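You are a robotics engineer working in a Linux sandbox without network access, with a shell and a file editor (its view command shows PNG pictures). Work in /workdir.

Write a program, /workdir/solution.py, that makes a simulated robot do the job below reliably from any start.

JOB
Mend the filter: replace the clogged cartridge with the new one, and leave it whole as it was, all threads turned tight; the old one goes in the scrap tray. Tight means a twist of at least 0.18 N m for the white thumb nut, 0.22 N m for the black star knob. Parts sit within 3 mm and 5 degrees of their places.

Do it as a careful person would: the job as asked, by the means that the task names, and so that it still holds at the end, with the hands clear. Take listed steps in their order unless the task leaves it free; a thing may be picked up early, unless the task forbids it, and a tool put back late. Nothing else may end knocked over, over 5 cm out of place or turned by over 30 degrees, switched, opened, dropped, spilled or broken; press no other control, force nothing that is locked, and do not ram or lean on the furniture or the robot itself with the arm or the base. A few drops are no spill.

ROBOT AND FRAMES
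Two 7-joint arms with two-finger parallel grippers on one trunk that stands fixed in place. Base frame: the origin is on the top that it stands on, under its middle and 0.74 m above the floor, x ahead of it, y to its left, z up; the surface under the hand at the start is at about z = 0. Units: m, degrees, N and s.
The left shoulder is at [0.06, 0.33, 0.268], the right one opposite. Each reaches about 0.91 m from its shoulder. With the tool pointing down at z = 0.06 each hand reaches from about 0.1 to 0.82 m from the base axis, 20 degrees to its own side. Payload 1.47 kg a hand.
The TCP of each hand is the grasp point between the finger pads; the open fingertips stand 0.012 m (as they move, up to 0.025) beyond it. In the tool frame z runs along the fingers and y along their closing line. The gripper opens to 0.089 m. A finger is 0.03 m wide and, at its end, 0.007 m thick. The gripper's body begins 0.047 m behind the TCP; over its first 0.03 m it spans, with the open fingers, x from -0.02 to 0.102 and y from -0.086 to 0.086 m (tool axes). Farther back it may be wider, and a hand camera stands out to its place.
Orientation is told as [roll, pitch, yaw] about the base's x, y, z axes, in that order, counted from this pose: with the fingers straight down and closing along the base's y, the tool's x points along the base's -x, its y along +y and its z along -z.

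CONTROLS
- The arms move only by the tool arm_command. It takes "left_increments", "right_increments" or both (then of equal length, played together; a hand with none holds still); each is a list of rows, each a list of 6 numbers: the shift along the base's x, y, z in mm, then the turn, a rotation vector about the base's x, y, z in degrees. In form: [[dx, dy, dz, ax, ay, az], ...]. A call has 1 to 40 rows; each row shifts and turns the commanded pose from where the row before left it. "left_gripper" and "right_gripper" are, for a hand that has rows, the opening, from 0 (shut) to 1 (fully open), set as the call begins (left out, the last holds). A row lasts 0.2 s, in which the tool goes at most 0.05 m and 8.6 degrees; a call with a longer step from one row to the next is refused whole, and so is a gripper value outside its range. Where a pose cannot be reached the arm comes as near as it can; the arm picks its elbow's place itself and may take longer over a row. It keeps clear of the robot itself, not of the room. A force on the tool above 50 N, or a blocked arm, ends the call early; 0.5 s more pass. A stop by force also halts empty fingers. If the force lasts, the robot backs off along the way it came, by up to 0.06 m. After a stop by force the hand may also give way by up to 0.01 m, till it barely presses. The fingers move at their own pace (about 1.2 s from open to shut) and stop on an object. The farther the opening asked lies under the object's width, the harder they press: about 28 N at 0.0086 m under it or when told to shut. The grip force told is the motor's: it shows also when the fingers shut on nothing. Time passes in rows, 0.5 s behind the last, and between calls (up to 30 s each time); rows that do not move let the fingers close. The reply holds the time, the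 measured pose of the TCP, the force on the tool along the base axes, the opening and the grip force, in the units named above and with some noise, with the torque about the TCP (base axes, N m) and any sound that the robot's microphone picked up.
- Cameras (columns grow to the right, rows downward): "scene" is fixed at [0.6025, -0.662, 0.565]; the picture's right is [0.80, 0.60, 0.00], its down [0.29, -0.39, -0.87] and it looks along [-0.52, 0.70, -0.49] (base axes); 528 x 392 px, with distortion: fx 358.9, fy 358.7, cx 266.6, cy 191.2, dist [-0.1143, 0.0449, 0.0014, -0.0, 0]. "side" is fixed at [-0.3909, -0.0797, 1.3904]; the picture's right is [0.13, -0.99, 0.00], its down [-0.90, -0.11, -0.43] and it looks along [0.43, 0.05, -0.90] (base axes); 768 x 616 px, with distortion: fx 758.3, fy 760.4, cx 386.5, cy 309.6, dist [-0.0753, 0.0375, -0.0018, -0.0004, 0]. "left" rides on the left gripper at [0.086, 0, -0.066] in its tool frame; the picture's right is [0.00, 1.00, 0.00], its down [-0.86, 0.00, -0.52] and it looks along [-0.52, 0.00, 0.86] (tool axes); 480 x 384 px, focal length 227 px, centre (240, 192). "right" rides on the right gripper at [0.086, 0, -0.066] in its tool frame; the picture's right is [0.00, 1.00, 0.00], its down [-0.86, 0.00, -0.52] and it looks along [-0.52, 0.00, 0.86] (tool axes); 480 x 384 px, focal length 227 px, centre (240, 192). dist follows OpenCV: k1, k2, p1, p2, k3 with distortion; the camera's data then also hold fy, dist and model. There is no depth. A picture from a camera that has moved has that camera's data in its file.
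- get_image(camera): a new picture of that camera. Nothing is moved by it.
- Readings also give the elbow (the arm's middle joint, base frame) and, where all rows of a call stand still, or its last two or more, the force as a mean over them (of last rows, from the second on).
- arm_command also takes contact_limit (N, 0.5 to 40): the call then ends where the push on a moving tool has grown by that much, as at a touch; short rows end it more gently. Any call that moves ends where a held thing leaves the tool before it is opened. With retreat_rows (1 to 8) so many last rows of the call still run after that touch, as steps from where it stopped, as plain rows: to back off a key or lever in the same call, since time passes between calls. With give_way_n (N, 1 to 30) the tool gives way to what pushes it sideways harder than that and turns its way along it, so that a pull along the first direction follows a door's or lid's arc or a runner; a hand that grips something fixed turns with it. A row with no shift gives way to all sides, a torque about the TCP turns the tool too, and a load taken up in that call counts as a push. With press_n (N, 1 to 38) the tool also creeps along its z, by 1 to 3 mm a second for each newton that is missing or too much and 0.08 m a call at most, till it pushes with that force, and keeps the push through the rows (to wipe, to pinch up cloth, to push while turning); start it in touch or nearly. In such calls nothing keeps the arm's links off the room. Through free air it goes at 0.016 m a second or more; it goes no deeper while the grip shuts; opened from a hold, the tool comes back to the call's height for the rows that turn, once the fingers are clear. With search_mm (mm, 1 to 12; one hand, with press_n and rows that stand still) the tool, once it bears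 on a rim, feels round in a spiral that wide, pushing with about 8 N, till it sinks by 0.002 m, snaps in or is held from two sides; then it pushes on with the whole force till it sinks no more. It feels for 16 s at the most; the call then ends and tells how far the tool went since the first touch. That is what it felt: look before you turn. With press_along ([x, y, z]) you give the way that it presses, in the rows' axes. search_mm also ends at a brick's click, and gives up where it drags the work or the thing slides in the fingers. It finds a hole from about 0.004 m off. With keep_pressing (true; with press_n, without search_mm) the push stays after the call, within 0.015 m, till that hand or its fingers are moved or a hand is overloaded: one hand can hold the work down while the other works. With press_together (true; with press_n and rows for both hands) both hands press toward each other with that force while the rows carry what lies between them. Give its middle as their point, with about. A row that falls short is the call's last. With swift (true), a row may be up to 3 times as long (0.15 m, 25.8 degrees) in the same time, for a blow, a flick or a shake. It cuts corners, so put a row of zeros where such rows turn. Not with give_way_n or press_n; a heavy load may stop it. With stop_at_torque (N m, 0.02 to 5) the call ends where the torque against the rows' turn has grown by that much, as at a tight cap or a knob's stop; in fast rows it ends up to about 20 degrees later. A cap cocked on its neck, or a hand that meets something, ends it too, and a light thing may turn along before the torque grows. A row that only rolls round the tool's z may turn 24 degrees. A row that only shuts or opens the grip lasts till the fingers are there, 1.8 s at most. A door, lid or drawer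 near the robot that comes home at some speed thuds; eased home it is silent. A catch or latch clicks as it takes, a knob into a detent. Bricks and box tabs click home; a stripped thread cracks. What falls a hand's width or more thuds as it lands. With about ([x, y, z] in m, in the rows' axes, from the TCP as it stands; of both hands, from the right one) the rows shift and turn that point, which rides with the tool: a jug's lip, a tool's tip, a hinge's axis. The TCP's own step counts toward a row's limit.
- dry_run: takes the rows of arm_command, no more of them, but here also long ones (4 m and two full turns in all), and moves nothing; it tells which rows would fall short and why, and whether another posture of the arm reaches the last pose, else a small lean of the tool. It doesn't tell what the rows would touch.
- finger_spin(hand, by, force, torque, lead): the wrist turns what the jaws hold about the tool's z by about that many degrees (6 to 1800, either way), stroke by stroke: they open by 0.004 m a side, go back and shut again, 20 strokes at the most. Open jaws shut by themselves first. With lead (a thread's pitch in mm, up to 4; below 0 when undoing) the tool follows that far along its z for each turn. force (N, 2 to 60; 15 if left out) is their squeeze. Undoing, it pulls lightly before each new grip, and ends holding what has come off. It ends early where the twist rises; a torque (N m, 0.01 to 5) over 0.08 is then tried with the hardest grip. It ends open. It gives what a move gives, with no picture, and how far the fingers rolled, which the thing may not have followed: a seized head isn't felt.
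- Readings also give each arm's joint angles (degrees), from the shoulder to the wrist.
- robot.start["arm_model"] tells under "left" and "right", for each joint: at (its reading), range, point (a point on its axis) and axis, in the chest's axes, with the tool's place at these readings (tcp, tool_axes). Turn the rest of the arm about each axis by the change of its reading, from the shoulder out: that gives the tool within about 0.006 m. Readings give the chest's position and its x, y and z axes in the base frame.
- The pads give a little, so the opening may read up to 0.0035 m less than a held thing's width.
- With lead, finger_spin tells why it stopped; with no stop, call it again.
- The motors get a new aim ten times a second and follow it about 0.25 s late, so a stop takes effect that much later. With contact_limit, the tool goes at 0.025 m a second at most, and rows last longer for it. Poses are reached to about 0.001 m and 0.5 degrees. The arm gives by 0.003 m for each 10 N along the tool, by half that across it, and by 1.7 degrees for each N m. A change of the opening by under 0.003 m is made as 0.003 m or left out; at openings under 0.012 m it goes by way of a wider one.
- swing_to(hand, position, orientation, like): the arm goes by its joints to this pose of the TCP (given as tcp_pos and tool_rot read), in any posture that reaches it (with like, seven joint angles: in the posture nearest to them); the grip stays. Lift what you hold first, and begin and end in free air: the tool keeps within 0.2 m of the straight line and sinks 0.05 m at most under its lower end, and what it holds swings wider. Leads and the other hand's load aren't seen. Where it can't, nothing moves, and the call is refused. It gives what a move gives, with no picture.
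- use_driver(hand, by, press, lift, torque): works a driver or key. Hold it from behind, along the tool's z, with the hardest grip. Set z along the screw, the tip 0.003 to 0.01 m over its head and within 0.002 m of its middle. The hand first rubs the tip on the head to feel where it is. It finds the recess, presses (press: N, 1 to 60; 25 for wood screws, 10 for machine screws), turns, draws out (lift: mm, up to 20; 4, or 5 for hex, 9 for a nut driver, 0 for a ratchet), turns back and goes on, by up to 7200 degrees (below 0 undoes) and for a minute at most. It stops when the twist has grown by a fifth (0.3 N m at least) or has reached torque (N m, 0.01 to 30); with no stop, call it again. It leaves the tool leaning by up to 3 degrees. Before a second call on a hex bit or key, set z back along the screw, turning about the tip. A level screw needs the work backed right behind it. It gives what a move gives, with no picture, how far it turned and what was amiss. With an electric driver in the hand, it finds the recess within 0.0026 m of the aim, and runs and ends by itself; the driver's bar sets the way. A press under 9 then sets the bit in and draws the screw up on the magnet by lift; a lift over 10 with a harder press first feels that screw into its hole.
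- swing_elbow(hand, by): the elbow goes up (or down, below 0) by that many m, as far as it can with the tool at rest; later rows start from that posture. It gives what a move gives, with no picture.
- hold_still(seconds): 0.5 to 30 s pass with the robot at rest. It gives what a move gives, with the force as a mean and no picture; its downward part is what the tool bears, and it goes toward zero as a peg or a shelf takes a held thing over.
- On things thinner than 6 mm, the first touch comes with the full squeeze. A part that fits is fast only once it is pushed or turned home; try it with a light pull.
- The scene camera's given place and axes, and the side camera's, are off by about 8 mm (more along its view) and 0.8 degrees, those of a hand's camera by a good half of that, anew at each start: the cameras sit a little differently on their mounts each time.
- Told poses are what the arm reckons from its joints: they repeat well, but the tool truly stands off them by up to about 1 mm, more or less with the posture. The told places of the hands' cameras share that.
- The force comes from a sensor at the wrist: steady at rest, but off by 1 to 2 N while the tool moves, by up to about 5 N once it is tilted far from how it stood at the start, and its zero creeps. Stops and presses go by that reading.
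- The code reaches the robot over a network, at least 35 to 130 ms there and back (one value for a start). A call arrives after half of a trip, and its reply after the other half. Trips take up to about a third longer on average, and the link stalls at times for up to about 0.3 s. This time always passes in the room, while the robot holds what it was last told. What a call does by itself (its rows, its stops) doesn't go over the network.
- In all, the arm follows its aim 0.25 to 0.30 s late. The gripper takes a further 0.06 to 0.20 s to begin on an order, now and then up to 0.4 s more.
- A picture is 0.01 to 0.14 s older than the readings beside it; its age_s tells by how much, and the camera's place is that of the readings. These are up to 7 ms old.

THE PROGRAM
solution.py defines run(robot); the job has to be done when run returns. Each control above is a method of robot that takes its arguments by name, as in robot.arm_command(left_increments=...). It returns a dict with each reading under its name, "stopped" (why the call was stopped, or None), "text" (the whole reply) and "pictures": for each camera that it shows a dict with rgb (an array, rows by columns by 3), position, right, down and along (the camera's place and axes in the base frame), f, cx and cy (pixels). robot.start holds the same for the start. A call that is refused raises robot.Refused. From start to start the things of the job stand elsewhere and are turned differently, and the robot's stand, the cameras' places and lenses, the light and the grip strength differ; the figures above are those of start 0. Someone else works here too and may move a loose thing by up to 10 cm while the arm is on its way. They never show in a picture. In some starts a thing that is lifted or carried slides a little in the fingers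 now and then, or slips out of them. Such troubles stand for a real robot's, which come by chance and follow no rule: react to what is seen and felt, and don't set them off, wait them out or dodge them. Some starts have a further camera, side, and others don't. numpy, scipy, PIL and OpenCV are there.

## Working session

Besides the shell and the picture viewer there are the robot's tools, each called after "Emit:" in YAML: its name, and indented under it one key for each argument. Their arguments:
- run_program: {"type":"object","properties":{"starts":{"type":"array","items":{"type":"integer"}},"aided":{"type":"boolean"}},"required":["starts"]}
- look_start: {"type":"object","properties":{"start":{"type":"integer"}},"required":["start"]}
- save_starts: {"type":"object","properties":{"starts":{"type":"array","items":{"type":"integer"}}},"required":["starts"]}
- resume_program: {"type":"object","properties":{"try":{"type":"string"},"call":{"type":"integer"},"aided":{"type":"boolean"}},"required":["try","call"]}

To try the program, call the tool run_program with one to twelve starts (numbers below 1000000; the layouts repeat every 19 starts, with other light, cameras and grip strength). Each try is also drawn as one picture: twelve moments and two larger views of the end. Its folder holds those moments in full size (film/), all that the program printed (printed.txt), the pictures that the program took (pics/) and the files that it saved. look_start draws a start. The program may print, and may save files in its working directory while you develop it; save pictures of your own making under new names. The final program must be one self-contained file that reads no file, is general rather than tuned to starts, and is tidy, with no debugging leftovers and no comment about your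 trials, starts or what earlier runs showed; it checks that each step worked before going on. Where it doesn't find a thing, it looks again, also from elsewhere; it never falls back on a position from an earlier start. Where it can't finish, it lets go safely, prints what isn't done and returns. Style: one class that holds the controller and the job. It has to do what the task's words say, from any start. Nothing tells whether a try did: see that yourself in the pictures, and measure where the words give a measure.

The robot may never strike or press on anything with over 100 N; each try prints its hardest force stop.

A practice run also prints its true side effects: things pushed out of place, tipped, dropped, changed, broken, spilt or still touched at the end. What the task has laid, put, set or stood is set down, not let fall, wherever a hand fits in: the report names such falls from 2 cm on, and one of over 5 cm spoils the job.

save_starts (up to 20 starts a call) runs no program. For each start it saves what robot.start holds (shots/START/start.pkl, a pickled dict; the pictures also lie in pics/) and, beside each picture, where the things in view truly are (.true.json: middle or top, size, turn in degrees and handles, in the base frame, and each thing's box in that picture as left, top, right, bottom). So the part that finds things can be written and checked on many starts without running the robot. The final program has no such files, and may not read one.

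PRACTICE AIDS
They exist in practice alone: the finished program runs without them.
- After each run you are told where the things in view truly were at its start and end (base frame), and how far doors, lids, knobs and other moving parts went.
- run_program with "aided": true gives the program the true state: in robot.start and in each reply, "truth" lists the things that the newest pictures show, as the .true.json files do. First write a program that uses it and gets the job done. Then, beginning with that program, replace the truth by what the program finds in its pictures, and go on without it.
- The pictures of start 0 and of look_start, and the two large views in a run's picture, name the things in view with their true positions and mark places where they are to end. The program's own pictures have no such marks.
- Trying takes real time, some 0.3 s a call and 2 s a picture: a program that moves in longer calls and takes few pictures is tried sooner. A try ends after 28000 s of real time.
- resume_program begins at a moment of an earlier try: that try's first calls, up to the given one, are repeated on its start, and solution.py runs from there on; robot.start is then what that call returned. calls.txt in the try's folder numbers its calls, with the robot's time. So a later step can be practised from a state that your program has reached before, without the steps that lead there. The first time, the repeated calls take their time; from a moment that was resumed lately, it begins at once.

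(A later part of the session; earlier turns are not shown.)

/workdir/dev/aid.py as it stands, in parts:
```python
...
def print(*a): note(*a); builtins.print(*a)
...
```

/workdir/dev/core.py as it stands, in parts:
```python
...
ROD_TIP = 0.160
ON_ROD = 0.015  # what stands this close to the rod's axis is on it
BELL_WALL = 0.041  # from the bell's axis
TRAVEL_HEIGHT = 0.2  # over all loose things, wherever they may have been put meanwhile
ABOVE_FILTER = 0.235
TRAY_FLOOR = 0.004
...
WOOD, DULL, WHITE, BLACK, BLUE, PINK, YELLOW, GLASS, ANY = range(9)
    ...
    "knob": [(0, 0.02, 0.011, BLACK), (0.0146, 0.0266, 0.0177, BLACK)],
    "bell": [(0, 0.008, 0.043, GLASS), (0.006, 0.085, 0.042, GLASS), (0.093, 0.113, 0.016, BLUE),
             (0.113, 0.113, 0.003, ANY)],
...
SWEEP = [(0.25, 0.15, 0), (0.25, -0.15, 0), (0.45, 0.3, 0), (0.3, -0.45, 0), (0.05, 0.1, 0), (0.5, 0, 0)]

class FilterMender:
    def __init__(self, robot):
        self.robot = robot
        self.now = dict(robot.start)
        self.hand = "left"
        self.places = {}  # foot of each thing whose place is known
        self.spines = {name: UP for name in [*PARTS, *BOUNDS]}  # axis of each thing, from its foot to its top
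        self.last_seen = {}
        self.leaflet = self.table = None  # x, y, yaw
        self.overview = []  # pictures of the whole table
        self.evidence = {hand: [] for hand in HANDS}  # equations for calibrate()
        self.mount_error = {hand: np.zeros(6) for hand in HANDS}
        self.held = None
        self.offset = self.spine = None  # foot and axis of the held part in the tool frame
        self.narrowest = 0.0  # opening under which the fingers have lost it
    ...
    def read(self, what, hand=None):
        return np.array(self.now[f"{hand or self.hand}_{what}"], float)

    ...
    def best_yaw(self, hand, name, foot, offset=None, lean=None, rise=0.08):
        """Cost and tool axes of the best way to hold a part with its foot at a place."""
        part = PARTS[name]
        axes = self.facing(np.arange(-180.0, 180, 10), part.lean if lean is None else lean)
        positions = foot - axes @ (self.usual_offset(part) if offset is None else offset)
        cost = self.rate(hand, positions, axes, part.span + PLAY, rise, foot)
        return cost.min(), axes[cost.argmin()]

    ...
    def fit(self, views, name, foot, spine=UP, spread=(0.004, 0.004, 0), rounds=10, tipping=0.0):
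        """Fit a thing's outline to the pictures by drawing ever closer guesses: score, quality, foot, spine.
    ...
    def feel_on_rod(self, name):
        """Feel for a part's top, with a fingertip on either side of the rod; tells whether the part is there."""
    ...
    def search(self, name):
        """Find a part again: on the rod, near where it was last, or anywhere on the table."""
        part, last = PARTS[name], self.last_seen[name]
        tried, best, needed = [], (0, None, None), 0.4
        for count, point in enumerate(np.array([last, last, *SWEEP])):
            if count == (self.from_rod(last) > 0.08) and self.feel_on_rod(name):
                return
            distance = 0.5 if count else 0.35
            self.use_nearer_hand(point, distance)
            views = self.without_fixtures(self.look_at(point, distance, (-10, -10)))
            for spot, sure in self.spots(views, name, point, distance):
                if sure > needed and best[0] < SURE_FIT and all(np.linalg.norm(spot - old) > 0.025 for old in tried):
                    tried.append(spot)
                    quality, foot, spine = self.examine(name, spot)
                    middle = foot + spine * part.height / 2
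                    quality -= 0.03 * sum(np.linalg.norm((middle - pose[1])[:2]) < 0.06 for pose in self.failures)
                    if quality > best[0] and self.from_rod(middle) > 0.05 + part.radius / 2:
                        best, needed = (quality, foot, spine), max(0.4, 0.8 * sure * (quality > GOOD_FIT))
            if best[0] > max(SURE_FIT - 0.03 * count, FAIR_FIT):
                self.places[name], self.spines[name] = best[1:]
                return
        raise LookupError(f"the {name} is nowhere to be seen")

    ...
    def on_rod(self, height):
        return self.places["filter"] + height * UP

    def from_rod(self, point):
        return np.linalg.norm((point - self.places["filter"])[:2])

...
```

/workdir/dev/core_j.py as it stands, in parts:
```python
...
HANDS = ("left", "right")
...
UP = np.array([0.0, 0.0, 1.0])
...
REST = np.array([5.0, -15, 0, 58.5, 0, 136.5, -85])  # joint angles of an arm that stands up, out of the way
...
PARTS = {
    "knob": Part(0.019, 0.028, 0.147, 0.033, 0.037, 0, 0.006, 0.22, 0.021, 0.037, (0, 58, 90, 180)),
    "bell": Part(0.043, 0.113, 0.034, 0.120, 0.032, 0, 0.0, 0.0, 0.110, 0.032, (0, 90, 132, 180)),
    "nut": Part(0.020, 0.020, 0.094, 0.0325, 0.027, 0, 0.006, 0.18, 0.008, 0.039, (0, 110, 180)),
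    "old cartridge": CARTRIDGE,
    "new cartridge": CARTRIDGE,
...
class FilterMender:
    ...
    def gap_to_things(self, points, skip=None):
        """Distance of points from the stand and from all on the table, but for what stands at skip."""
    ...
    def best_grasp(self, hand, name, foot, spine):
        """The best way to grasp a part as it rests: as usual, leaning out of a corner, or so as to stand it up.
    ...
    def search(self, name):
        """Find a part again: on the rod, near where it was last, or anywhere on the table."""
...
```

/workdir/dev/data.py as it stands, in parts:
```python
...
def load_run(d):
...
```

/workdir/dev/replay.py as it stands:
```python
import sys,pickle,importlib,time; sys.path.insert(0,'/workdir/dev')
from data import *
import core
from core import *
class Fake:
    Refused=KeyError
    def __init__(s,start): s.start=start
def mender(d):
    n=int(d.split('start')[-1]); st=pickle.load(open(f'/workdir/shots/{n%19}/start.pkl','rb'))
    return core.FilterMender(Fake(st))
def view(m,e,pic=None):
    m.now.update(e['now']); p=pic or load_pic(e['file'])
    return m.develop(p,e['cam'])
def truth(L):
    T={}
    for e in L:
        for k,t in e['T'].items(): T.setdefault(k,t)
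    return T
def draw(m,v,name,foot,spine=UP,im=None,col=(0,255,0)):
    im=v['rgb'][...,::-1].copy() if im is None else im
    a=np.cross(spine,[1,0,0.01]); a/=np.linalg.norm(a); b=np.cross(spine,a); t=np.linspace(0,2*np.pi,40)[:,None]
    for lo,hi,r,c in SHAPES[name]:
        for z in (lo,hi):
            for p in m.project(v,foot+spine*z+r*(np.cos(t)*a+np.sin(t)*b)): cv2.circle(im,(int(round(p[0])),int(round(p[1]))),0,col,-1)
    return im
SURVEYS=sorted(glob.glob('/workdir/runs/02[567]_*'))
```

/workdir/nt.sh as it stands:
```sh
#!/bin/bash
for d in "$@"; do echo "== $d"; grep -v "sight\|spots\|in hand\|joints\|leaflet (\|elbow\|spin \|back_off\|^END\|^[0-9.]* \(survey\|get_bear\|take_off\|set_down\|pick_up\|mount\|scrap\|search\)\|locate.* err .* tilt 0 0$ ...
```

Emit:
run_program:
  starts: [113,114,115,116,117,118,119,120,121,122,123,124]
  aided: true

```text
start 113: the program ran to its end; ended at 1180 s after 340 calls; force stops 0; side effects: none; picture: runs/059_start113/film.png
truly, at the start (base frame, m): cartridge middle [0.137, -0.179, 0.03], turned 76.0 degrees; clear filter bell middle [0.22, -0.03, 0.091], turned -90.0 degrees; white thumb nut middle [0.22, -0.03, 0.104], turned -90.0 degrees; black star knob middle [0.22, -0.03, 0.161], turned -90.0 degrees; clogged cartridge middle [0.22, -0.03, 0.064], turned -90.0 degrees; filter scrap top [0.24, 0.305, 0.004], turned -90.0 degrees; leaflet middle [0.426, -0.335, 0.133], turned -91.0 degrees; scrap tray middle [0.24, 0.305, 0.015], turned -90.0 degrees
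truly, at the end (base frame, m): cartridge middle [0.22, -0.03, 0.064], turned -25.0 degrees; clear filter bell middle [0.221, -0.03, 0.091], turned -89.0 degrees; white thumb nut middle [0.22, -0.03, 0.104], turned 55.0 degrees; black star knob middle [0.22, -0.03, 0.161], turned 55.0 degrees; clogged cartridge middle [0.252, 0.308, 0.034], turned -30.0 degrees; filter scrap top [0.24, 0.305, 0.004], turned -90.0 degrees

start 114: the program ran to its end; ended at 1181 s after 309 calls; force stops 0; side effects: none; picture: runs/059_start114/film.png
truly, at the start (base frame, m): cartridge middle [0.094, -0.097, 0.03], turned -177.0 degrees; clear filter bell middle [0.22, -0.03, 0.091], turned -90.0 degrees; white thumb nut middle [0.22, -0.03, 0.104], turned -90.0 degrees; black star knob middle [0.22, -0.03, 0.161], turned -90.0 degrees; clogged cartridge middle [0.22, -0.03, 0.064], turned -90.0 degrees; filter scrap top [0.24, 0.305, 0.004], turned -90.0 degrees; leaflet middle [0.468, -0.165, 0.133], turned -90.0 degrees; scrap tray middle [0.24, 0.305, 0.015], turned -90.0 degrees
truly, at the end (base frame, m): cartridge middle [0.22, -0.03, 0.064], turned 112.0 degrees; clear filter bell middle [0.22, -0.031, 0.091], turned -85.0 degrees; white thumb nut middle [0.22, -0.03, 0.104], turned 77.0 degrees; black star knob middle [0.22, -0.03, 0.161], turned 56.0 degrees; clogged cartridge middle [0.244, 0.3, 0.034], turned -30.0 degrees; filter scrap top [0.24, 0.305, 0.004], turned -90.0 degrees

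start 115: the program ran to its end; ended at 1117 s after 288 calls; force stops 0; side effects: none; picture: runs/059_start115/film.png
truly, at the start (base frame, m): cartridge middle [0.256, -0.177, 0.03], turned 70.0 degrees; clear filter bell middle [0.22, -0.03, 0.091], turned -90.0 degrees; white thumb nut middle [0.22, -0.03, 0.104], turned -90.0 degrees; black star knob middle [0.22, -0.03, 0.161], turned -90.0 degrees; clogged cartridge middle [0.22, -0.03, 0.064], turned -90.0 degrees; filter scrap top [0.24, 0.305, 0.004], turned -90.0 degrees; leaflet middle [0.481, -0.262, 0.133], turned -86.0 degrees
truly, at the end (base frame, m): cartridge middle [0.22, -0.031, 0.064], turned 40.0 degrees; clear filter bell middle [0.22, -0.031, 0.091], turned -89.0 degrees; white thumb nut middle [0.22, -0.03, 0.104], turned 78.0 degrees; black star knob middle [0.22, -0.03, 0.161], turned 54.0 degrees; clogged cartridge middle [0.24, 0.311, 0.034], turned -59.0 degrees; filter scrap top [0.24, 0.305, 0.004], turned -90.0 degrees

start 116: the program ran to its end; ended at 1168 s after 328 calls; force stops 0; side effects: none; picture: runs/059_start116/film.png
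truly, at the start (base frame, m): cartridge middle [0.238, -0.319, 0.03], turned 156.0 degrees; clear filter bell middle [0.22, -0.03, 0.091], turned -90.0 degrees; white thumb nut middle [0.22, -0.03, 0.104], turned -90.0 degrees; black star knob middle [0.22, -0.03, 0.161], turned -90.0 degrees; clogged cartridge middle [0.22, -0.03, 0.064], turned -90.0 degrees; filter scrap top [0.24, 0.305, 0.004], turned -90.0 degrees; leaflet middle [0.47, -0.115, 0.133], turned -94.0 degrees
truly, at the end (base frame, m): cartridge middle [0.22, -0.031, 0.064], turned 55.0 degrees; clear filter bell middle [0.22, -0.03, 0.091], turned -86.0 degrees; white thumb nut middle [0.22, -0.03, 0.104], turned 154.0 degrees; black star knob middle [0.22, -0.03, 0.161], turned 59.0 degrees; clogged cartridge middle [0.243, 0.309, 0.034], turned -20.0 degrees; filter scrap top [0.24, 0.305, 0.004], turned -90.0 degrees

start 117: the program ran to its end; ended at 1192 s after 305 calls; force stops 0; side effects: none; picture: runs/059_start117/film.png
truly, at the start (base frame, m): cartridge middle [0.182, -0.316, 0.03], turned 140.0 degrees; clear filter bell middle [0.22, -0.03, 0.091], turned -90.0 degrees; white thumb nut middle [0.22, -0.03, 0.104], turned -90.0 degrees; black star knob middle [0.22, -0.03, 0.161], turned -90.0 degrees; clogged cartridge middle [0.22, -0.03, 0.064], turned -90.0 degrees; filter scrap top [0.24, 0.305, 0.004], turned -90.0 degrees; scrap tray middle [0.24, 0.305, 0.015], turned -90.0 degrees; leaflet middle [0.462, -0.34, 0.133], turned -108.0 degrees
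truly, at the end (base frame, m): cartridge middle [0.22, -0.03, 0.064], turned -162.0 degrees; clear filter bell middle [0.221, -0.03, 0.091], turned -39.0 degrees; white thumb nut middle [0.22, -0.03, 0.104], turned -155.0 degrees; black star knob middle [0.22, -0.03, 0.161], turned 86.0 degrees; clogged cartridge middle [0.241, 0.302, 0.034], turned -30.0 degrees; filter scrap top [0.24, 0.305, 0.004], turned -90.0 degrees

start 118: the program ran to its end; ended at 1210 s after 322 calls; force stops 0; side effects: none; picture: runs/059_start118/film.png
truly, at the start (base frame, m): cartridge middle [0.248, 0.069, 0.03], turned 3.0 degrees; clear filter bell middle [0.177, -0.064, 0.091], turned 135.0 degrees; white thumb nut middle [0.177, -0.064, 0.104], turned 135.0 degrees; black star knob middle [0.177, -0.064, 0.161], turned 135.0 degrees; clogged cartridge middle [0.177, -0.064, 0.064], turned 135.0 degrees; filter scrap top [0.4, -0.315, 0.004], turned 135.0 degrees; scrap tray middle [0.4, -0.315, 0.015], turned 135.0 degrees
truly, at the end (base frame, m): cartridge middle [0.177, -0.064, 0.064], turned -57.0 degrees; clear filter bell middle [0.177, -0.064, 0.091], turned 133.0 degrees; white thumb nut middle [0.177, -0.064, 0.104], turned 104.0 degrees; black star knob middle [0.177, -0.064, 0.161], turned -91.0 degrees; clogged cartridge middle [0.402, -0.317, 0.034], turned -125.0 degrees; filter scrap top [0.4, -0.315, 0.004], turned 135.0 degrees

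start 119: the program ran to its end; ended at 1197 s after 340 calls; force stops 0; side effects: none; picture: runs/059_start119/film.png
truly, at the start (base frame, m): cartridge middle [0.215, -0.269, 0.03], turned -119.0 degrees; clear filter bell middle [0.22, -0.03, 0.091], turned -90.0 degrees; white thumb nut middle [0.22, -0.03, 0.104], turned -90.0 degrees; black star knob middle [0.22, -0.03, 0.161], turned -90.0 degrees; clogged cartridge middle [0.22, -0.03, 0.064], turned -90.0 degrees; filter scrap top [0.24, 0.305, 0.004], turned -90.0 degrees; leaflet middle [0.479, -0.108, 0.133], turned -94.0 degrees
truly, at the end (base frame, m): cartridge middle [0.22, -0.03, 0.064], turned 151.0 degrees; clear filter bell middle [0.22, -0.031, 0.091], turned -86.0 degrees; white thumb nut middle [0.22, -0.03, 0.104], turned -63.0 degrees; black star knob middle [0.22, -0.03, 0.161], turned 50.0 degrees; clogged cartridge middle [0.245, 0.31, 0.034], turned -15.0 degrees; filter scrap top [0.24, 0.305, 0.004], turned -90.0 degrees

start 120: the program ran to its end; ended at 1197 s after 326 calls; force stops 0; side effects: none; picture: runs/059_start120/film.png
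truly, at the start (base frame, m): cartridge middle [0.255, -0.208, 0.03], turned -50.0 degrees; clear filter bell middle [0.22, -0.03, 0.091], turned -90.0 degrees; white thumb nut middle [0.22, -0.03, 0.104], turned -90.0 degrees; black star knob middle [0.22, -0.03, 0.161], turned -90.0 degrees; clogged cartridge middle [0.22, -0.03, 0.064], turned -90.0 degrees; filter scrap top [0.24, 0.305, 0.004], turned -90.0 degrees; leaflet middle [0.464, -0.34, 0.133], turned -82.0 degrees
truly, at the end (base frame, m): cartridge middle [0.22, -0.03, 0.064], turned -179.0 degrees; clear filter bell middle [0.22, -0.03, 0.091], turned -88.0 degrees; white thumb nut middle [0.22, -0.03, 0.104], turned 62.0 degrees; black star knob middle [0.22, -0.03, 0.161], turned 58.0 degrees; clogged cartridge middle [0.245, 0.307, 0.034], turned -51.0 degrees; filter scrap top [0.24, 0.305, 0.004], turned -90.0 degrees

start 121: the program ran to its end; ended at 1132 s after 283 calls; force stops 0; side effects: none; picture: runs/059_start121/film.png
truly, at the start (base frame, m): cartridge middle [0.193, -0.249, 0.03], turned -59.0 degrees; clear filter bell middle [0.22, -0.03, 0.091], turned -90.0 degrees; white thumb nut middle [0.22, -0.03, 0.104], turned -90.0 degrees; black star knob middle [0.22, -0.03, 0.161], turned -90.0 degrees; clogged cartridge middle [0.22, -0.03, 0.064], turned -90.0 degrees; filter scrap top [0.24, 0.305, 0.004], turned -90.0 degrees; leaflet middle [0.481, -0.198, 0.133], turned -96.0 degrees; scrap tray middle [0.24, 0.305, 0.015], turned -90.0 degrees
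truly, at the end (base frame, m): cartridge middle [0.22, -0.03, 0.064], turned -159.0 degrees; clear filter bell middle [0.22, -0.03, 0.091], turned -90.0 degrees; white thumb nut middle [0.22, -0.03, 0.104], turned 75.0 degrees; black star knob middle [0.22, -0.03, 0.161], turned 49.0 degrees; clogged cartridge middle [0.246, 0.309, 0.034], turned -30.0 degrees; filter scrap top [0.24, 0.305, 0.004], turned -90.0 degrees

start 122: the program ran to its end; ended at 1424 s after 457 calls; force stops 0; side effects: none; picture: runs/059_start122/film.png
truly, at the start (base frame, m): cartridge middle [0.265, -0.12, 0.03], turned -121.0 degrees; clear filter bell middle [0.22, 0.02, 0.091], turned -90.0 degrees; white thumb nut middle [0.22, 0.02, 0.104], turned -90.0 degrees; black star knob middle [0.22, 0.02, 0.161], turned -90.0 degrees; clogged cartridge middle [0.22, 0.02, 0.064], turned -90.0 degrees; filter scrap top [0.24, 0.355, 0.004], turned -90.0 degrees; leaflet middle [0.493, -0.199, 0.133], turned -104.0 degrees; scrap tray middle [0.24, 0.355, 0.015], turned -90.0 degrees
truly, at the end (base frame, m): cartridge middle [0.22, 0.019, 0.064], turned -125.0 degrees; clear filter bell middle [0.22, 0.02, 0.091], turned -5.0 degrees; white thumb nut middle [0.22, 0.02, 0.104], turned 72.0 degrees; black star knob middle [0.22, 0.02, 0.161], turned 93.0 degrees; clogged cartridge middle [0.248, 0.355, 0.034], turned -50.0 degrees; filter scrap top [0.24, 0.355, 0.004], turned -90.0 degrees

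start 123: the program ran to its end; ended at 1184 s after 305 calls; force stops 0; side effects: none; picture: runs/059_start123/film.png
truly, at the start (base frame, m): cartridge middle [0.336, -0.159, 0.03], turned 90.0 degrees; clear filter bell middle [0.247, -0.078, 0.091], turned -45.0 degrees; white thumb nut middle [0.247, -0.078, 0.104], turned -45.0 degrees; black star knob middle [0.247, -0.078, 0.161], turned -45.0 degrees; clogged cartridge middle [0.247, -0.078, 0.064], turned -45.0 degrees; filter scrap top [0.025, 0.173, 0.004], turned -45.0 degrees; leaflet middle [0.489, 0.025, 0.133], turned -37.0 degrees
truly, at the end (base frame, m): cartridge middle [0.248, -0.078, 0.064], turned 20.0 degrees; clear filter bell middle [0.248, -0.078, 0.091], turned -45.0 degrees; white thumb nut middle [0.247, -0.078, 0.104], turned 51.0 degrees; black star knob middle [0.247, -0.078, 0.161], turned -43.0 degrees; clogged cartridge middle [0.031, 0.176, 0.034], turned -125.0 degrees; filter scrap top [0.025, 0.173, 0.004], turned -45.0 degrees

start 124: the program ran to its end; ended at 1228 s after 312 calls; force stops 0; side effects: none; picture: runs/059_start124/film.png
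truly, at the start (base frame, m): cartridge middle [0.328, -0.203, 0.03], turned 8.0 degrees; clear filter bell middle [0.247, -0.078, 0.091], turned -45.0 degrees; white thumb nut middle [0.247, -0.078, 0.104], turned -45.0 degrees; black star knob middle [0.247, -0.078, 0.161], turned -45.0 degrees; clogged cartridge middle [0.247, -0.078, 0.064], turned -45.0 degrees; filter scrap top [0.025, 0.173, 0.004], turned -45.0 degrees; leaflet middle [0.481, -0.04, 0.133], turned -54.0 degrees
truly, at the end (base frame, m): cartridge middle [0.247, -0.078, 0.064], turned -52.0 degrees; clear filter bell middle [0.247, -0.078, 0.091], turned -47.0 degrees; white thumb nut middle [0.247, -0.078, 0.104], turned 88.0 degrees; black star knob middle [0.247, -0.078, 0.161], turned 91.0 degrees; clogged cartridge middle [0.027, 0.177, 0.034], turned -95.0 degrees; filter scrap top [0.025, 0.173, 0.004], turned -45.0 degrees
```

```bash
cd /workdir && W=175 ./nt.sh runs/059_* | grep -v "STOPPED stopped in row 3\|PROOF .* True\|LONG PLAN\|FOUND\|FELT .* True \[ *-\?[01]\.\|HEARD" | sed 's/stopped in row 3 (.* hand): it sank.*//; s/ \+/ /g' | cut -c1-150 | head -90
```

```text
== runs/059_start113
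TROUBLE pick_up the nut is not between the fingers
 663.0 examine nut [0.3239 0.1566 0.012 ] 0.52 [ 0.324 0.158 -0.0001] [0. 0. 1.] tilt 0 [[0.325, 0.158, 0.01], 0]
== runs/059_start114
 303.0 CALL FAILED arm_command the bell slipped out of the fingers [0.4221 0.1687 0.1887] thud
TROUBLE set_down the bell slipped out of the fingers
 325.8 examine bell [0.4219 0.1684 0.103 ] 0.47 [0.4224 0.1689 0.0006] [0. 0. 1.] tilt 0 [[0.422, 0.168, 0.057], 0]
 909.6 SLID after bell [0.7 0.3 4.6] 0
 928.4 SEARCHED bell 
 934.6 SEARCHED bell 
== runs/059_start115
== runs/059_start116
 650.6 CALL FAILED arm_command the nut slipped out of the fingers [ 0.293 -0.1528 0.2002] thud
TROUBLE mount the nut slipped out of the fingers
 673.0 examine nut [ 0.2987 -0.1558 0.012 ] 0.49 [ 0.2978 -0.1552 0.0001] [-0. 0. 1.] tilt 0 [[0.298, -0.156, 0.01], 0]
== runs/059_start117
 628.5 SLID after new cartridge [ 3.3 -1.4 0.2] 0
 655.5 SEARCHED new cartridge None [ 0.2204 -0.0314 0.0852]
 718.6 SEARCHED nut 
 942.3 SEARCHED bell 
== runs/059_start118
 314.3 CALL FAILED arm_command the bell slipped out of the fingers [ 0.1762 -0.0638 0.2039] None
TROUBLE take_off the bell slipped out of the fingers
== runs/059_start119
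 575.3 SLID after old cartridge [-0.6 0. 5.6] 1
 575.3 SLID before old cartridge [-0.6 0. 5.6] 1
 577.6 SLID after old cartridge [-0.2 -0.1 5.4] 1
TROUBLE pick_up the nut is not between the fingers
 682.2 examine nut [ 0.262 -0.1442 0.012 ] 0.5 [ 0.263 -0.142 0.0004] [0. 0. 1.] tilt 0 [[0.264, -0.142, 0.01], 0]
== runs/059_start120
 680.9 SEARCHED nut 
 938.8 MOVED black star knob [0.369, 0.096, 0.014] [0.407, 0.044, 0.014] 0 tcp [0.3685 0.096 0.0736]
 938.8 locate knob [0.02] [0.407, 0.044, 0.014] 0
TROUBLE pick_up the knob is not where it should be
 962.1 examine knob [0.4078 0.0461 0.016 ] 0.54 [0.4062 0.0443 0.0005] [-0. 0. 1.] tilt 0 [[0.407, 0.044, 0.014], 0]
== runs/059_start121
== runs/059_start122
 851.1 swing off [ 24. -2. 0. 124. -0. 58. 4.] [ 26.9 -1.8 -2.9 123.6 0.2 58.5 3.8] 0.0021380359401895013
 865.9 CALL FAILED arm_command the bell slipped out of the fingers [0.4674 0.1411 0.2011] None
TROUBLE mount the bell slipped out of the fingers
 895.1 examine bell [ 0.3923 -0.1146 0.0365] 0.37 [ 0.3313 -0.1829 0.0432] [0.65 0.76 0. ] tilt 90 [[0.368, -0.141, 0.042], 90]
 911.6 locate bell [0.44] err [0.8 0.8 1.2] tilt 90 90
 914.1 locate bell [0.43, 0.45] err [0.8 0.9 1.2] tilt 90 90
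 967.7 examine bell [ 0.2405 -0.179 0.103 ] 0.46 [ 0.2418 -0.1777 0.0002] [0. 0. 1.] tilt 0 [[0.242, -0.178, 0.057], 0]
 1005.6 CALL FAILED arm_command the bell slipped out of the fingers [ 0.2343 -0.0543 0.2852] thud
TROUBLE mount the bell slipped out of the fingers
 1021.8 FELT bell False [-5.5 -4.3] left
 1043.0 examine bell [ 0.2603 -0.3131 0.028 ] 0.45 [ 0.2074 -0.3887 0.0439] [0.44 0.9 0. ] tilt 90 [[0.233, -0.338, 0.043], 90]
 1062.1 locate bell [0.43] err [-0.2 0.7 0.9] tilt 90 90
 1067.0 locate bell [0.43, 0.44] err [-0.1 0.8 0.9] tilt 90 90
 1118.6 examine bell [ 0.2412 -0.1797 0.103 ] 0.47 [ 0.2428 -0.1782 0. ] [-0. -0. 1.] tilt 0 [[0.243, -0.179, 0.057], 0]
== runs/059_start123
 712.3 SEARCHED nut 
== runs/059_start124
 571.2 SLID after nut [-1. -0.6 -3.4] 0
 677.1 SEARCHED new cartridge None [ 0.2473 -0.0782 0.088 ]
 753.5 SEARCHED nut None [ 0.2474 -0.0786 0.1311]
```

```bash
cd /workdir && ls dev/*.py | tr '\n' ' '; grep -h "leaflet (" runs/059_start114/notes.txt runs/059_start123/notes.txt runs/059_start118/notes.txt | cut -c1-200; cat > dev/t_map.py <<'EOF'
from replay import *
import re
d=sys.argv[1]; m=mender(d)
poses=[np.array(re.search(r'array\(\[(.*?)\]',l)[1].split(','),float) for l in open(d+'/notes.txt') if 'leaflet (' in l][-2:]
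m.table,m.leaflet=poses; m.table[2]+=180*(np.cos(np.radians(m.table[2]-m.leaflet[2]))<0)
T=truth(load_run(d)); c=lambda n:np.array(T[n].get('centre') or T[n]['top'])*[1,1,0]
m.places={'filter':c('clear filter bell'),'tray':c('filter scrap')}
for h in HANDS: m.now[h+'_joint angles']=REST
m.setbacks=int(sys.argv[2]); name=sys.argv[3] if len(sys.argv)>3 else 'bell'; part=PARTS[name]
R=Rotation.from_euler('z',m.table[2],degrees=True).as_matrix(); t=time.time(); tot=[]
for v in np.arange(.385,-.39,-.07):
    row=''
    for u in np.arange(-.56,.57,.07):
        p=R@[u,v,0]+m.table*[1,1,0]; ok=[]
        for b in np.radians([20,110,200,290]):
            s=np.array([np.cos(b),np.sin(b),0]); foot=p-s*part.height/2+UP*part.radius
            if m.gap_to_things(np.array([foot+s*.02,foot+s*.06])).min()<part.radius: continue
            ok.append(any(np.isfinite(m.best_grasp(h,name,foot,s).cost) for h in (HANDS if p[1]>0 else HANDS[::-1])))
        row+=' #' if not ok else ' .' if all(ok) else ' %d'%(len(ok)-sum(ok)); tot+=ok
    print(row,flush=True)
print(d,np.mean(tot),time.time()-t)
EOF
export OMP_NUM_THREADS=1 OPENBLAS_NUM_THREADS=1; (timeout 560 python3 dev/t_map.py runs/059_start114 6 > /tmp/a.txt 2>&1 & timeout 560 python3 dev/t_map.py runs/059_start123 6 > /tmp/b.txt 2>&1; wait); cat /tmp/a.txt /tmp/b.txt
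```

```text
dev/aid.py dev/aid_old.py dev/b2.py dev/base.py dev/c1.py dev/c2.py dev/c3.py dev/c4.py dev/c5.py dev/c6.py dev/c7.py dev/c8.py dev/c9.py dev/core.py dev/core_b.py dev/core_c.py dev/core_d.py dev/core_e.py dev/core_f.py dev/core_g.py dev/core_h.py dev/core_i.py dev/core_j.py dev/core_old.py dev/crop.py dev/data.py dev/drop.py dev/e1.py dev/e2.py dev/kin.py dev/measure.py dev/mont.py dev/p_curve.py dev/plan_test.py dev/replay.py dev/slide.py dev/survey_only.py dev/t1.py dev/t2.py dev/t3.py dev/t_93.py dev/t_bias.py dev/t_bias2.py dev/t_cal.py dev/t_cal2.py dev/t_desc.py dev/t_exam.py dev/t_exam2.py dev/t_leaf.py dev/t_lie.py dev/t_meas.py dev/t_meas2.py dev/t_meas3.py dev/t_meas4.py dev/t_q.py dev/t_r2.py dev/t_rim.py dev/t_rod.py dev/t_routes.py dev/t_scrap.py dev/t_spots.py dev/t_stuck.py dev/t_tab.py dev/t_top.py dev/t_wall.py dev/t_wall2.py dev/t_wood.py dev/t_wood2.py dev/t_x.py dev/tight.py dev/vis.py     36.3 leaflet (array([ 0.2299, -0.0301, 88.911 ]), np.float32(4.502566)) False
    36.3 leaflet (array([  0.45  ,  -0.1744, -90.099 ]), np.float64(0.7306183915717243)) ([0.468, -0.165, 0.133], -90.0)
    35.9 leaflet (array([  0.2604,  -0.0678, 135.0495]), np.float32(4.0085516)) False
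    35.9 leaflet (array([  0.4757,   0.008 , -37.029 ]), np.float64(0.753348570488341)) ([0.489, 0.025, 0.133], -37.0)
    37.1 leaflet (array([  0.1741,  -0.0764, 135.396 ]), np.float32(4.7553325)) None
    37.1 leaflet (array([ -0.1963,  -0.0562, 127.029 ]), np.float64(0.6694226716869494)) None
 2 . . . . . . 1 . . # # # # 1 . 1
 . . . . . . . # # # # # # # 1 . 1
 . . . . . . . # # # # # # # 1 . 1
 . . . . . . . # # # # # # # . . 1
 . . . # # . . . # . . . . . . . .
 . . # # # . . # # # . . . . . . .
 . . # # # # . # # # . 1 1 2 . . .
 . 1 # # # . . # # . . 1 # # 1 . .
 . 1 # # # . . # # . 1 # # # 1 . .
 . 1 # # . 1 . # # # . 2 # # 1 . .
 2 1 2 1 1 1 . # # . . 1 1 1 . . .
 1 . 1 . . . . . # . . . . . . 1 1
runs/059_start114 0.9204771371769384 217.29011917114258
 1 1 . . . . . . . 2 2 # # 2 2 2 3
 2 1 1 . . . # # # # # # # 1 1 1 2
 2 2 2 1 . . # # # # # # # # . 1 2
 3 # # # . . # # # # # # # # . . 2
 3 # # # # . # # # # . . . . . . .
 2 1 # # # # . # # # . . . . . . .
 1 2 # # # # . # # # . . . . . . .
 1 1 . # # # # # # # . . . . . . .
 1 1 . # # # . . . . . . . . . . .
 1 1 . . # 1 . 1 # # . . . . . . .
 1 1 . . . . 1 2 # # # . . . . . .
 2 . . 1 . . . 2 # # . . . . . . .
runs/059_start123 0.87109375 230.75221943855286
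```

```bash
cd /workdir && diff dev/core_h.py dev/core.py | grep '^>' | cut -c3-; python3 - <<'EOF'
import ast,re
s=open('dev/core.py').read(); t=ast.parse(s)
defs=[n.name for c in t.body if isinstance(c,ast.ClassDef) for n in c.body if isinstance(n,ast.FunctionDef)]
print('unused methods',[d for d in defs if len(re.findall(r'\.'+d+r'\b',s))==0])
consts=[x.id for n in t.body if isinstance(n,ast.Assign) for tg in n.targets for x in ast.walk(tg) if isinstance(x,ast.Name)]
print('unused consts',[c for c in consts if len(re.findall(r'\b'+c+r'\b',s))<2])
for c in t.body:
    if isinstance(c,ast.ClassDef):
        for f in c.body:
            if isinstance(f,ast.FunctionDef):
                st={x.id for x in ast.walk(f) if isinstance(x,ast.Name) and isinstance(x.ctx,ast.Store)}|{a.arg for a in f.args.args}
                ld={x.id for x in ast.walk(f) if isinstance(x,ast.Name) and isinstance(x.ctx,ast.Load)}
                if st-ld-{'_','self'}: print(f.name,st-ld-{'_','self'})
print(len(s.splitlines()), [l.strip() for l in s.splitlines() if 'print(' in l or 'open(' in l])
EOF
```

```text
ON_ROD = 0.015  # what stands this close to the rod's axis is on it
ABOVE_FILTER = 0.235
        self.spines = {name: UP for name in [*PARTS, *BOUNDS]}  # axis of each thing, from its foot to its top
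            if skip is None or np.linalg.norm(foot[:2] - skip[:2]) > (0.06 if name == "tray" else ON_ROD):
                spine = self.spines[name]
            if cost < 12 or self.from_rod(foot) < ON_ROD:
        top = [name for name in self.on_filter()[-1:] if name != "nut" and self.is_seated(name)]
        foot, spine, spread = self.places[name], self.spines[name], (reach / 3, reach / 3, 0)
    def feel_on_rod(self, name):
        """Feel for a part's top, with a fingertip on either side of the rod; tells whether the part is there."""
        part = PARTS[name]
        seat, offset = self.on_rod(part.seat), (part.height + self.fingertip(part.width / 2)) * UP
        start, (_, axes) = self.on_rod(ROD_TIP + 0.02) + offset, self.best_yaw(self.hand, name, seat, offset, 0)
        self.set_opening(part.width / 2)
        self.travel(start, axes)
        for _ in range(2):  # a jolt can pass for a touch
            self.move(seat + offset - 0.005 * UP, axes, contact_limit=3)
        above = (self.tcp() - seat - offset)[2]
        self.move(start, axes)
        self.places[name], self.spines[name] = seat + above * (above > 0.003) * UP, UP
        if above < -0.003:
            del self.places[name]
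    def examine_perch(self):
        """A bell whose hole has missed the rod leans on the rod's tip: see which way."""
        views = self.look_at(self.on_rod(0.15), 0.24, (0, 20, 20))
        spines = Rotation.from_rotvec(np.vstack([self.ring(0.15, 6), self.ring(0.4, 12)])).apply(UP)
        fits = [self.fit(views, "bell", self.on_rod(0.068), spine, [0.006] * 3, 6, 0.1) for spine in spines]
        fits = [self.fit(views, "bell", foot, spine, [0.003] * 3, 14, 0.08)
                for _, _, foot, spine in sorted(fits, key=lambda fit: -fit[0])[:4]]
        _, quality, foot, spine = max(fits, key=lambda fit: fit[0])
        if quality > FAIR_FIT:
            self.places["bell"], self.spines["bell"] = foot, spine

            if count == (self.from_rod(last) > 0.08) and self.feel_on_rod(name):
        return self.from_rod(self.places[name]) < ON_ROD and self.is_upright(name)

    def is_seated(self, name):
        return np.allclose(self.places[name], self.on_rod(PARTS[name].seat))
        return ROD_TIP + 0.028 - foot[2] if self.from_rod(foot) < 0.04 else 0.06
        self.travel([*position[:2], max(ABOVE_FILTER, position[2] + 0.05)], axes)
        seated = self.is_seated(name)
        rise = self.rise(self.places[name])
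        if self.move(self.tcp() + rise * UP, contact_limit=12):
        """Let go of the held part and lift the hand; only a part that was held as usual is known to stand."""
            self.forget(name)
        """Lower the held part until it touches, let go, and look whether it stands there."""
        name, position = self.held, foot - axes @ self.offset
            raise RuntimeError(f"something is under the {name}")
        self.put_down.add(name)
        if name in self.places:
            view = self.look()
            self.locate(name, [view], 0.009)
            if np.linalg.norm(self.places[name] - foot) < 0.003:
                self.places[name] = foot
                self.sight(view, name, 0.002)
        if self.tcp()[2] > position[2] + (0.0052 if part.catch else 0.02):
        self.release(self.on_rod(part.seat), ABOVE_FILTER - self.tcp()[2])
        view = self.look()
        if not (self.feel_on_rod(name) and self.is_seated(name)):
            raise RuntimeError(f"the {name} is not on its seat")
        self.put_down.add(name)
        if not part.catch:
            self.sight(view, name, 0.002)
            self.move([*self.tcp()[:2], ABOVE_FILTER], contact_limit=15)
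            there = self.is_on_rod(name)
                if name == "bell" and self.is_on_rod(name) and self.places[name][2] > PARTS[name].seat + 0.01:
                    self.examine_perch()
unused methods ['__init__']
unused consts []
1271 ['print(f"Stopped: {error}. Not done: " + ", ".join(f"{name} to the {goal}" for name, goal in steps))', 'print(f"The arm is not back at rest: {error}")']
```

```bash
cd /workdir && python3 - <<'EOF'
s=open('dev/core.py').read()
def rep(a,b,n=1):
    global s
    assert s.count(a)==n,(s.count(a),a)
    s=s.replace(a,b)
rep('''        start, (_, axes) = self.on_rod(ROD_TIP + 0.02) + offset, self.best_yaw(self.hand, name, seat, offset, 0)
''','''        start = self.on_rod(ROD_TIP + 0.02) + offset
        _, axes = self.best_yaw(self.hand, name, seat, offset, 0)
''')
rep('''        fits = [self.fit(views, "bell", self.on_rod(0.068), spine, [0.006] * 3, 6, 0.1) for spine in spines]
''','''        fits = [self.fit(views, "bell", self.on_rod(ROD_TIP - BELL_NECK), spine, [0.006] * 3, 6, 0.1)
                for spine in spines]
''')
rep('''BELL_WALL = 0.041  # from the bell's axis
''','''BELL_WALL = 0.041  # from the bell's axis
BELL_NECK = 0.093  # from the bell's rim
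''')
rep('''(0.093, 0.113, 0.016, BLUE)''','''(BELL_NECK, 0.113, 0.016, BLUE)''')
rep('''        for count, point in enumerate(np.array([last, last, *SWEEP])):
            if count == (self.from_rod(last) > 0.08) and self.feel_on_rod(name):
''','''        rod_round = 0 if self.from_rod(last) < 0.08 else 1
        for count, point in enumerate(np.array([last, last, *SWEEP])):
            if count == rod_round and self.feel_on_rod(name):
''')
rep('''class FilterMender:
''','''class FilterMender:
    """Finds the things in its pictures and brings the parts, one by one, to where they belong.

    A step that goes wrong raises RuntimeError, and the part is sought and brought afresh; LookupError ends the job.
    """

''')
open('dev/core.py','w').write(s)
EOF
awk 'length>120' dev/core.py; cp dev/core.py solution.py; cp dev/core.py dev/core_k.py; python3 -c "import solution; print(solution.FilterMender)"; sed -n 1,30p solution.py
```

```text
<class 'solution.FilterMender'>
"""Mend the wine filter: knob, bell and nut off, swap the cartridge, everything back on, tight."""
from collections import namedtuple

import cv2
import numpy as np
from scipy.ndimage import gaussian_filter1d
from scipy.spatial.transform import Rotation

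HANDS = ("left", "right")
DOWN = np.diag([-1.0, 1.0, -1.0])  # the tool's axes at roll = pitch = yaw = 0
UP = np.array([0.0, 0.0, 1.0])
STILL = [0.0] * 6
CAMERA, CAMERA_AXIS = np.array([0.086, 0, -0.066]), np.array([-0.52, 0, 0.855])  # tool frame
FULL_OPENING = 0.0888
LEANS = np.arange(-66.0, 56, 11)  # of the tool, at which a part may be grasped and set down
PLAY = 0.026  # how much wider than a part the fingers open
ROD_TIP = 0.160
ON_ROD = 0.015  # what stands this close to the rod's axis is on it
BELL_WALL = 0.041  # from the bell's axis
BELL_NECK = 0.093  # from the bell's rim
TRAVEL_HEIGHT = 0.2  # over all loose things, wherever they may have been put meanwhile
ABOVE_FILTER = 0.235
TRAY_FLOOR = 0.004
LEAFLET = (0.42, 0.15, 0.265)  # width, depth and height of its sloping board
TABLE = np.array([1.25, 0.85])
OVERHANG = (0.01, 0.08)  # how far the arms may reach beyond the table's ends and its side behind the leaflet
SHOULDERS = np.array([[0.06, 0.33, 0], [0.06, -0.33, 0]])
REST = np.array([5.0, -15, 0, 58.5, 0, 136.5, -85])  # joint angles of an arm that stands up, out of the way
ATTEMPTS = 12
FAIR_FIT, GOOD_FIT, SURE_FIT = 0.22, 0.28, 0.36  # shares of an outline that a picture has to bear out
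```

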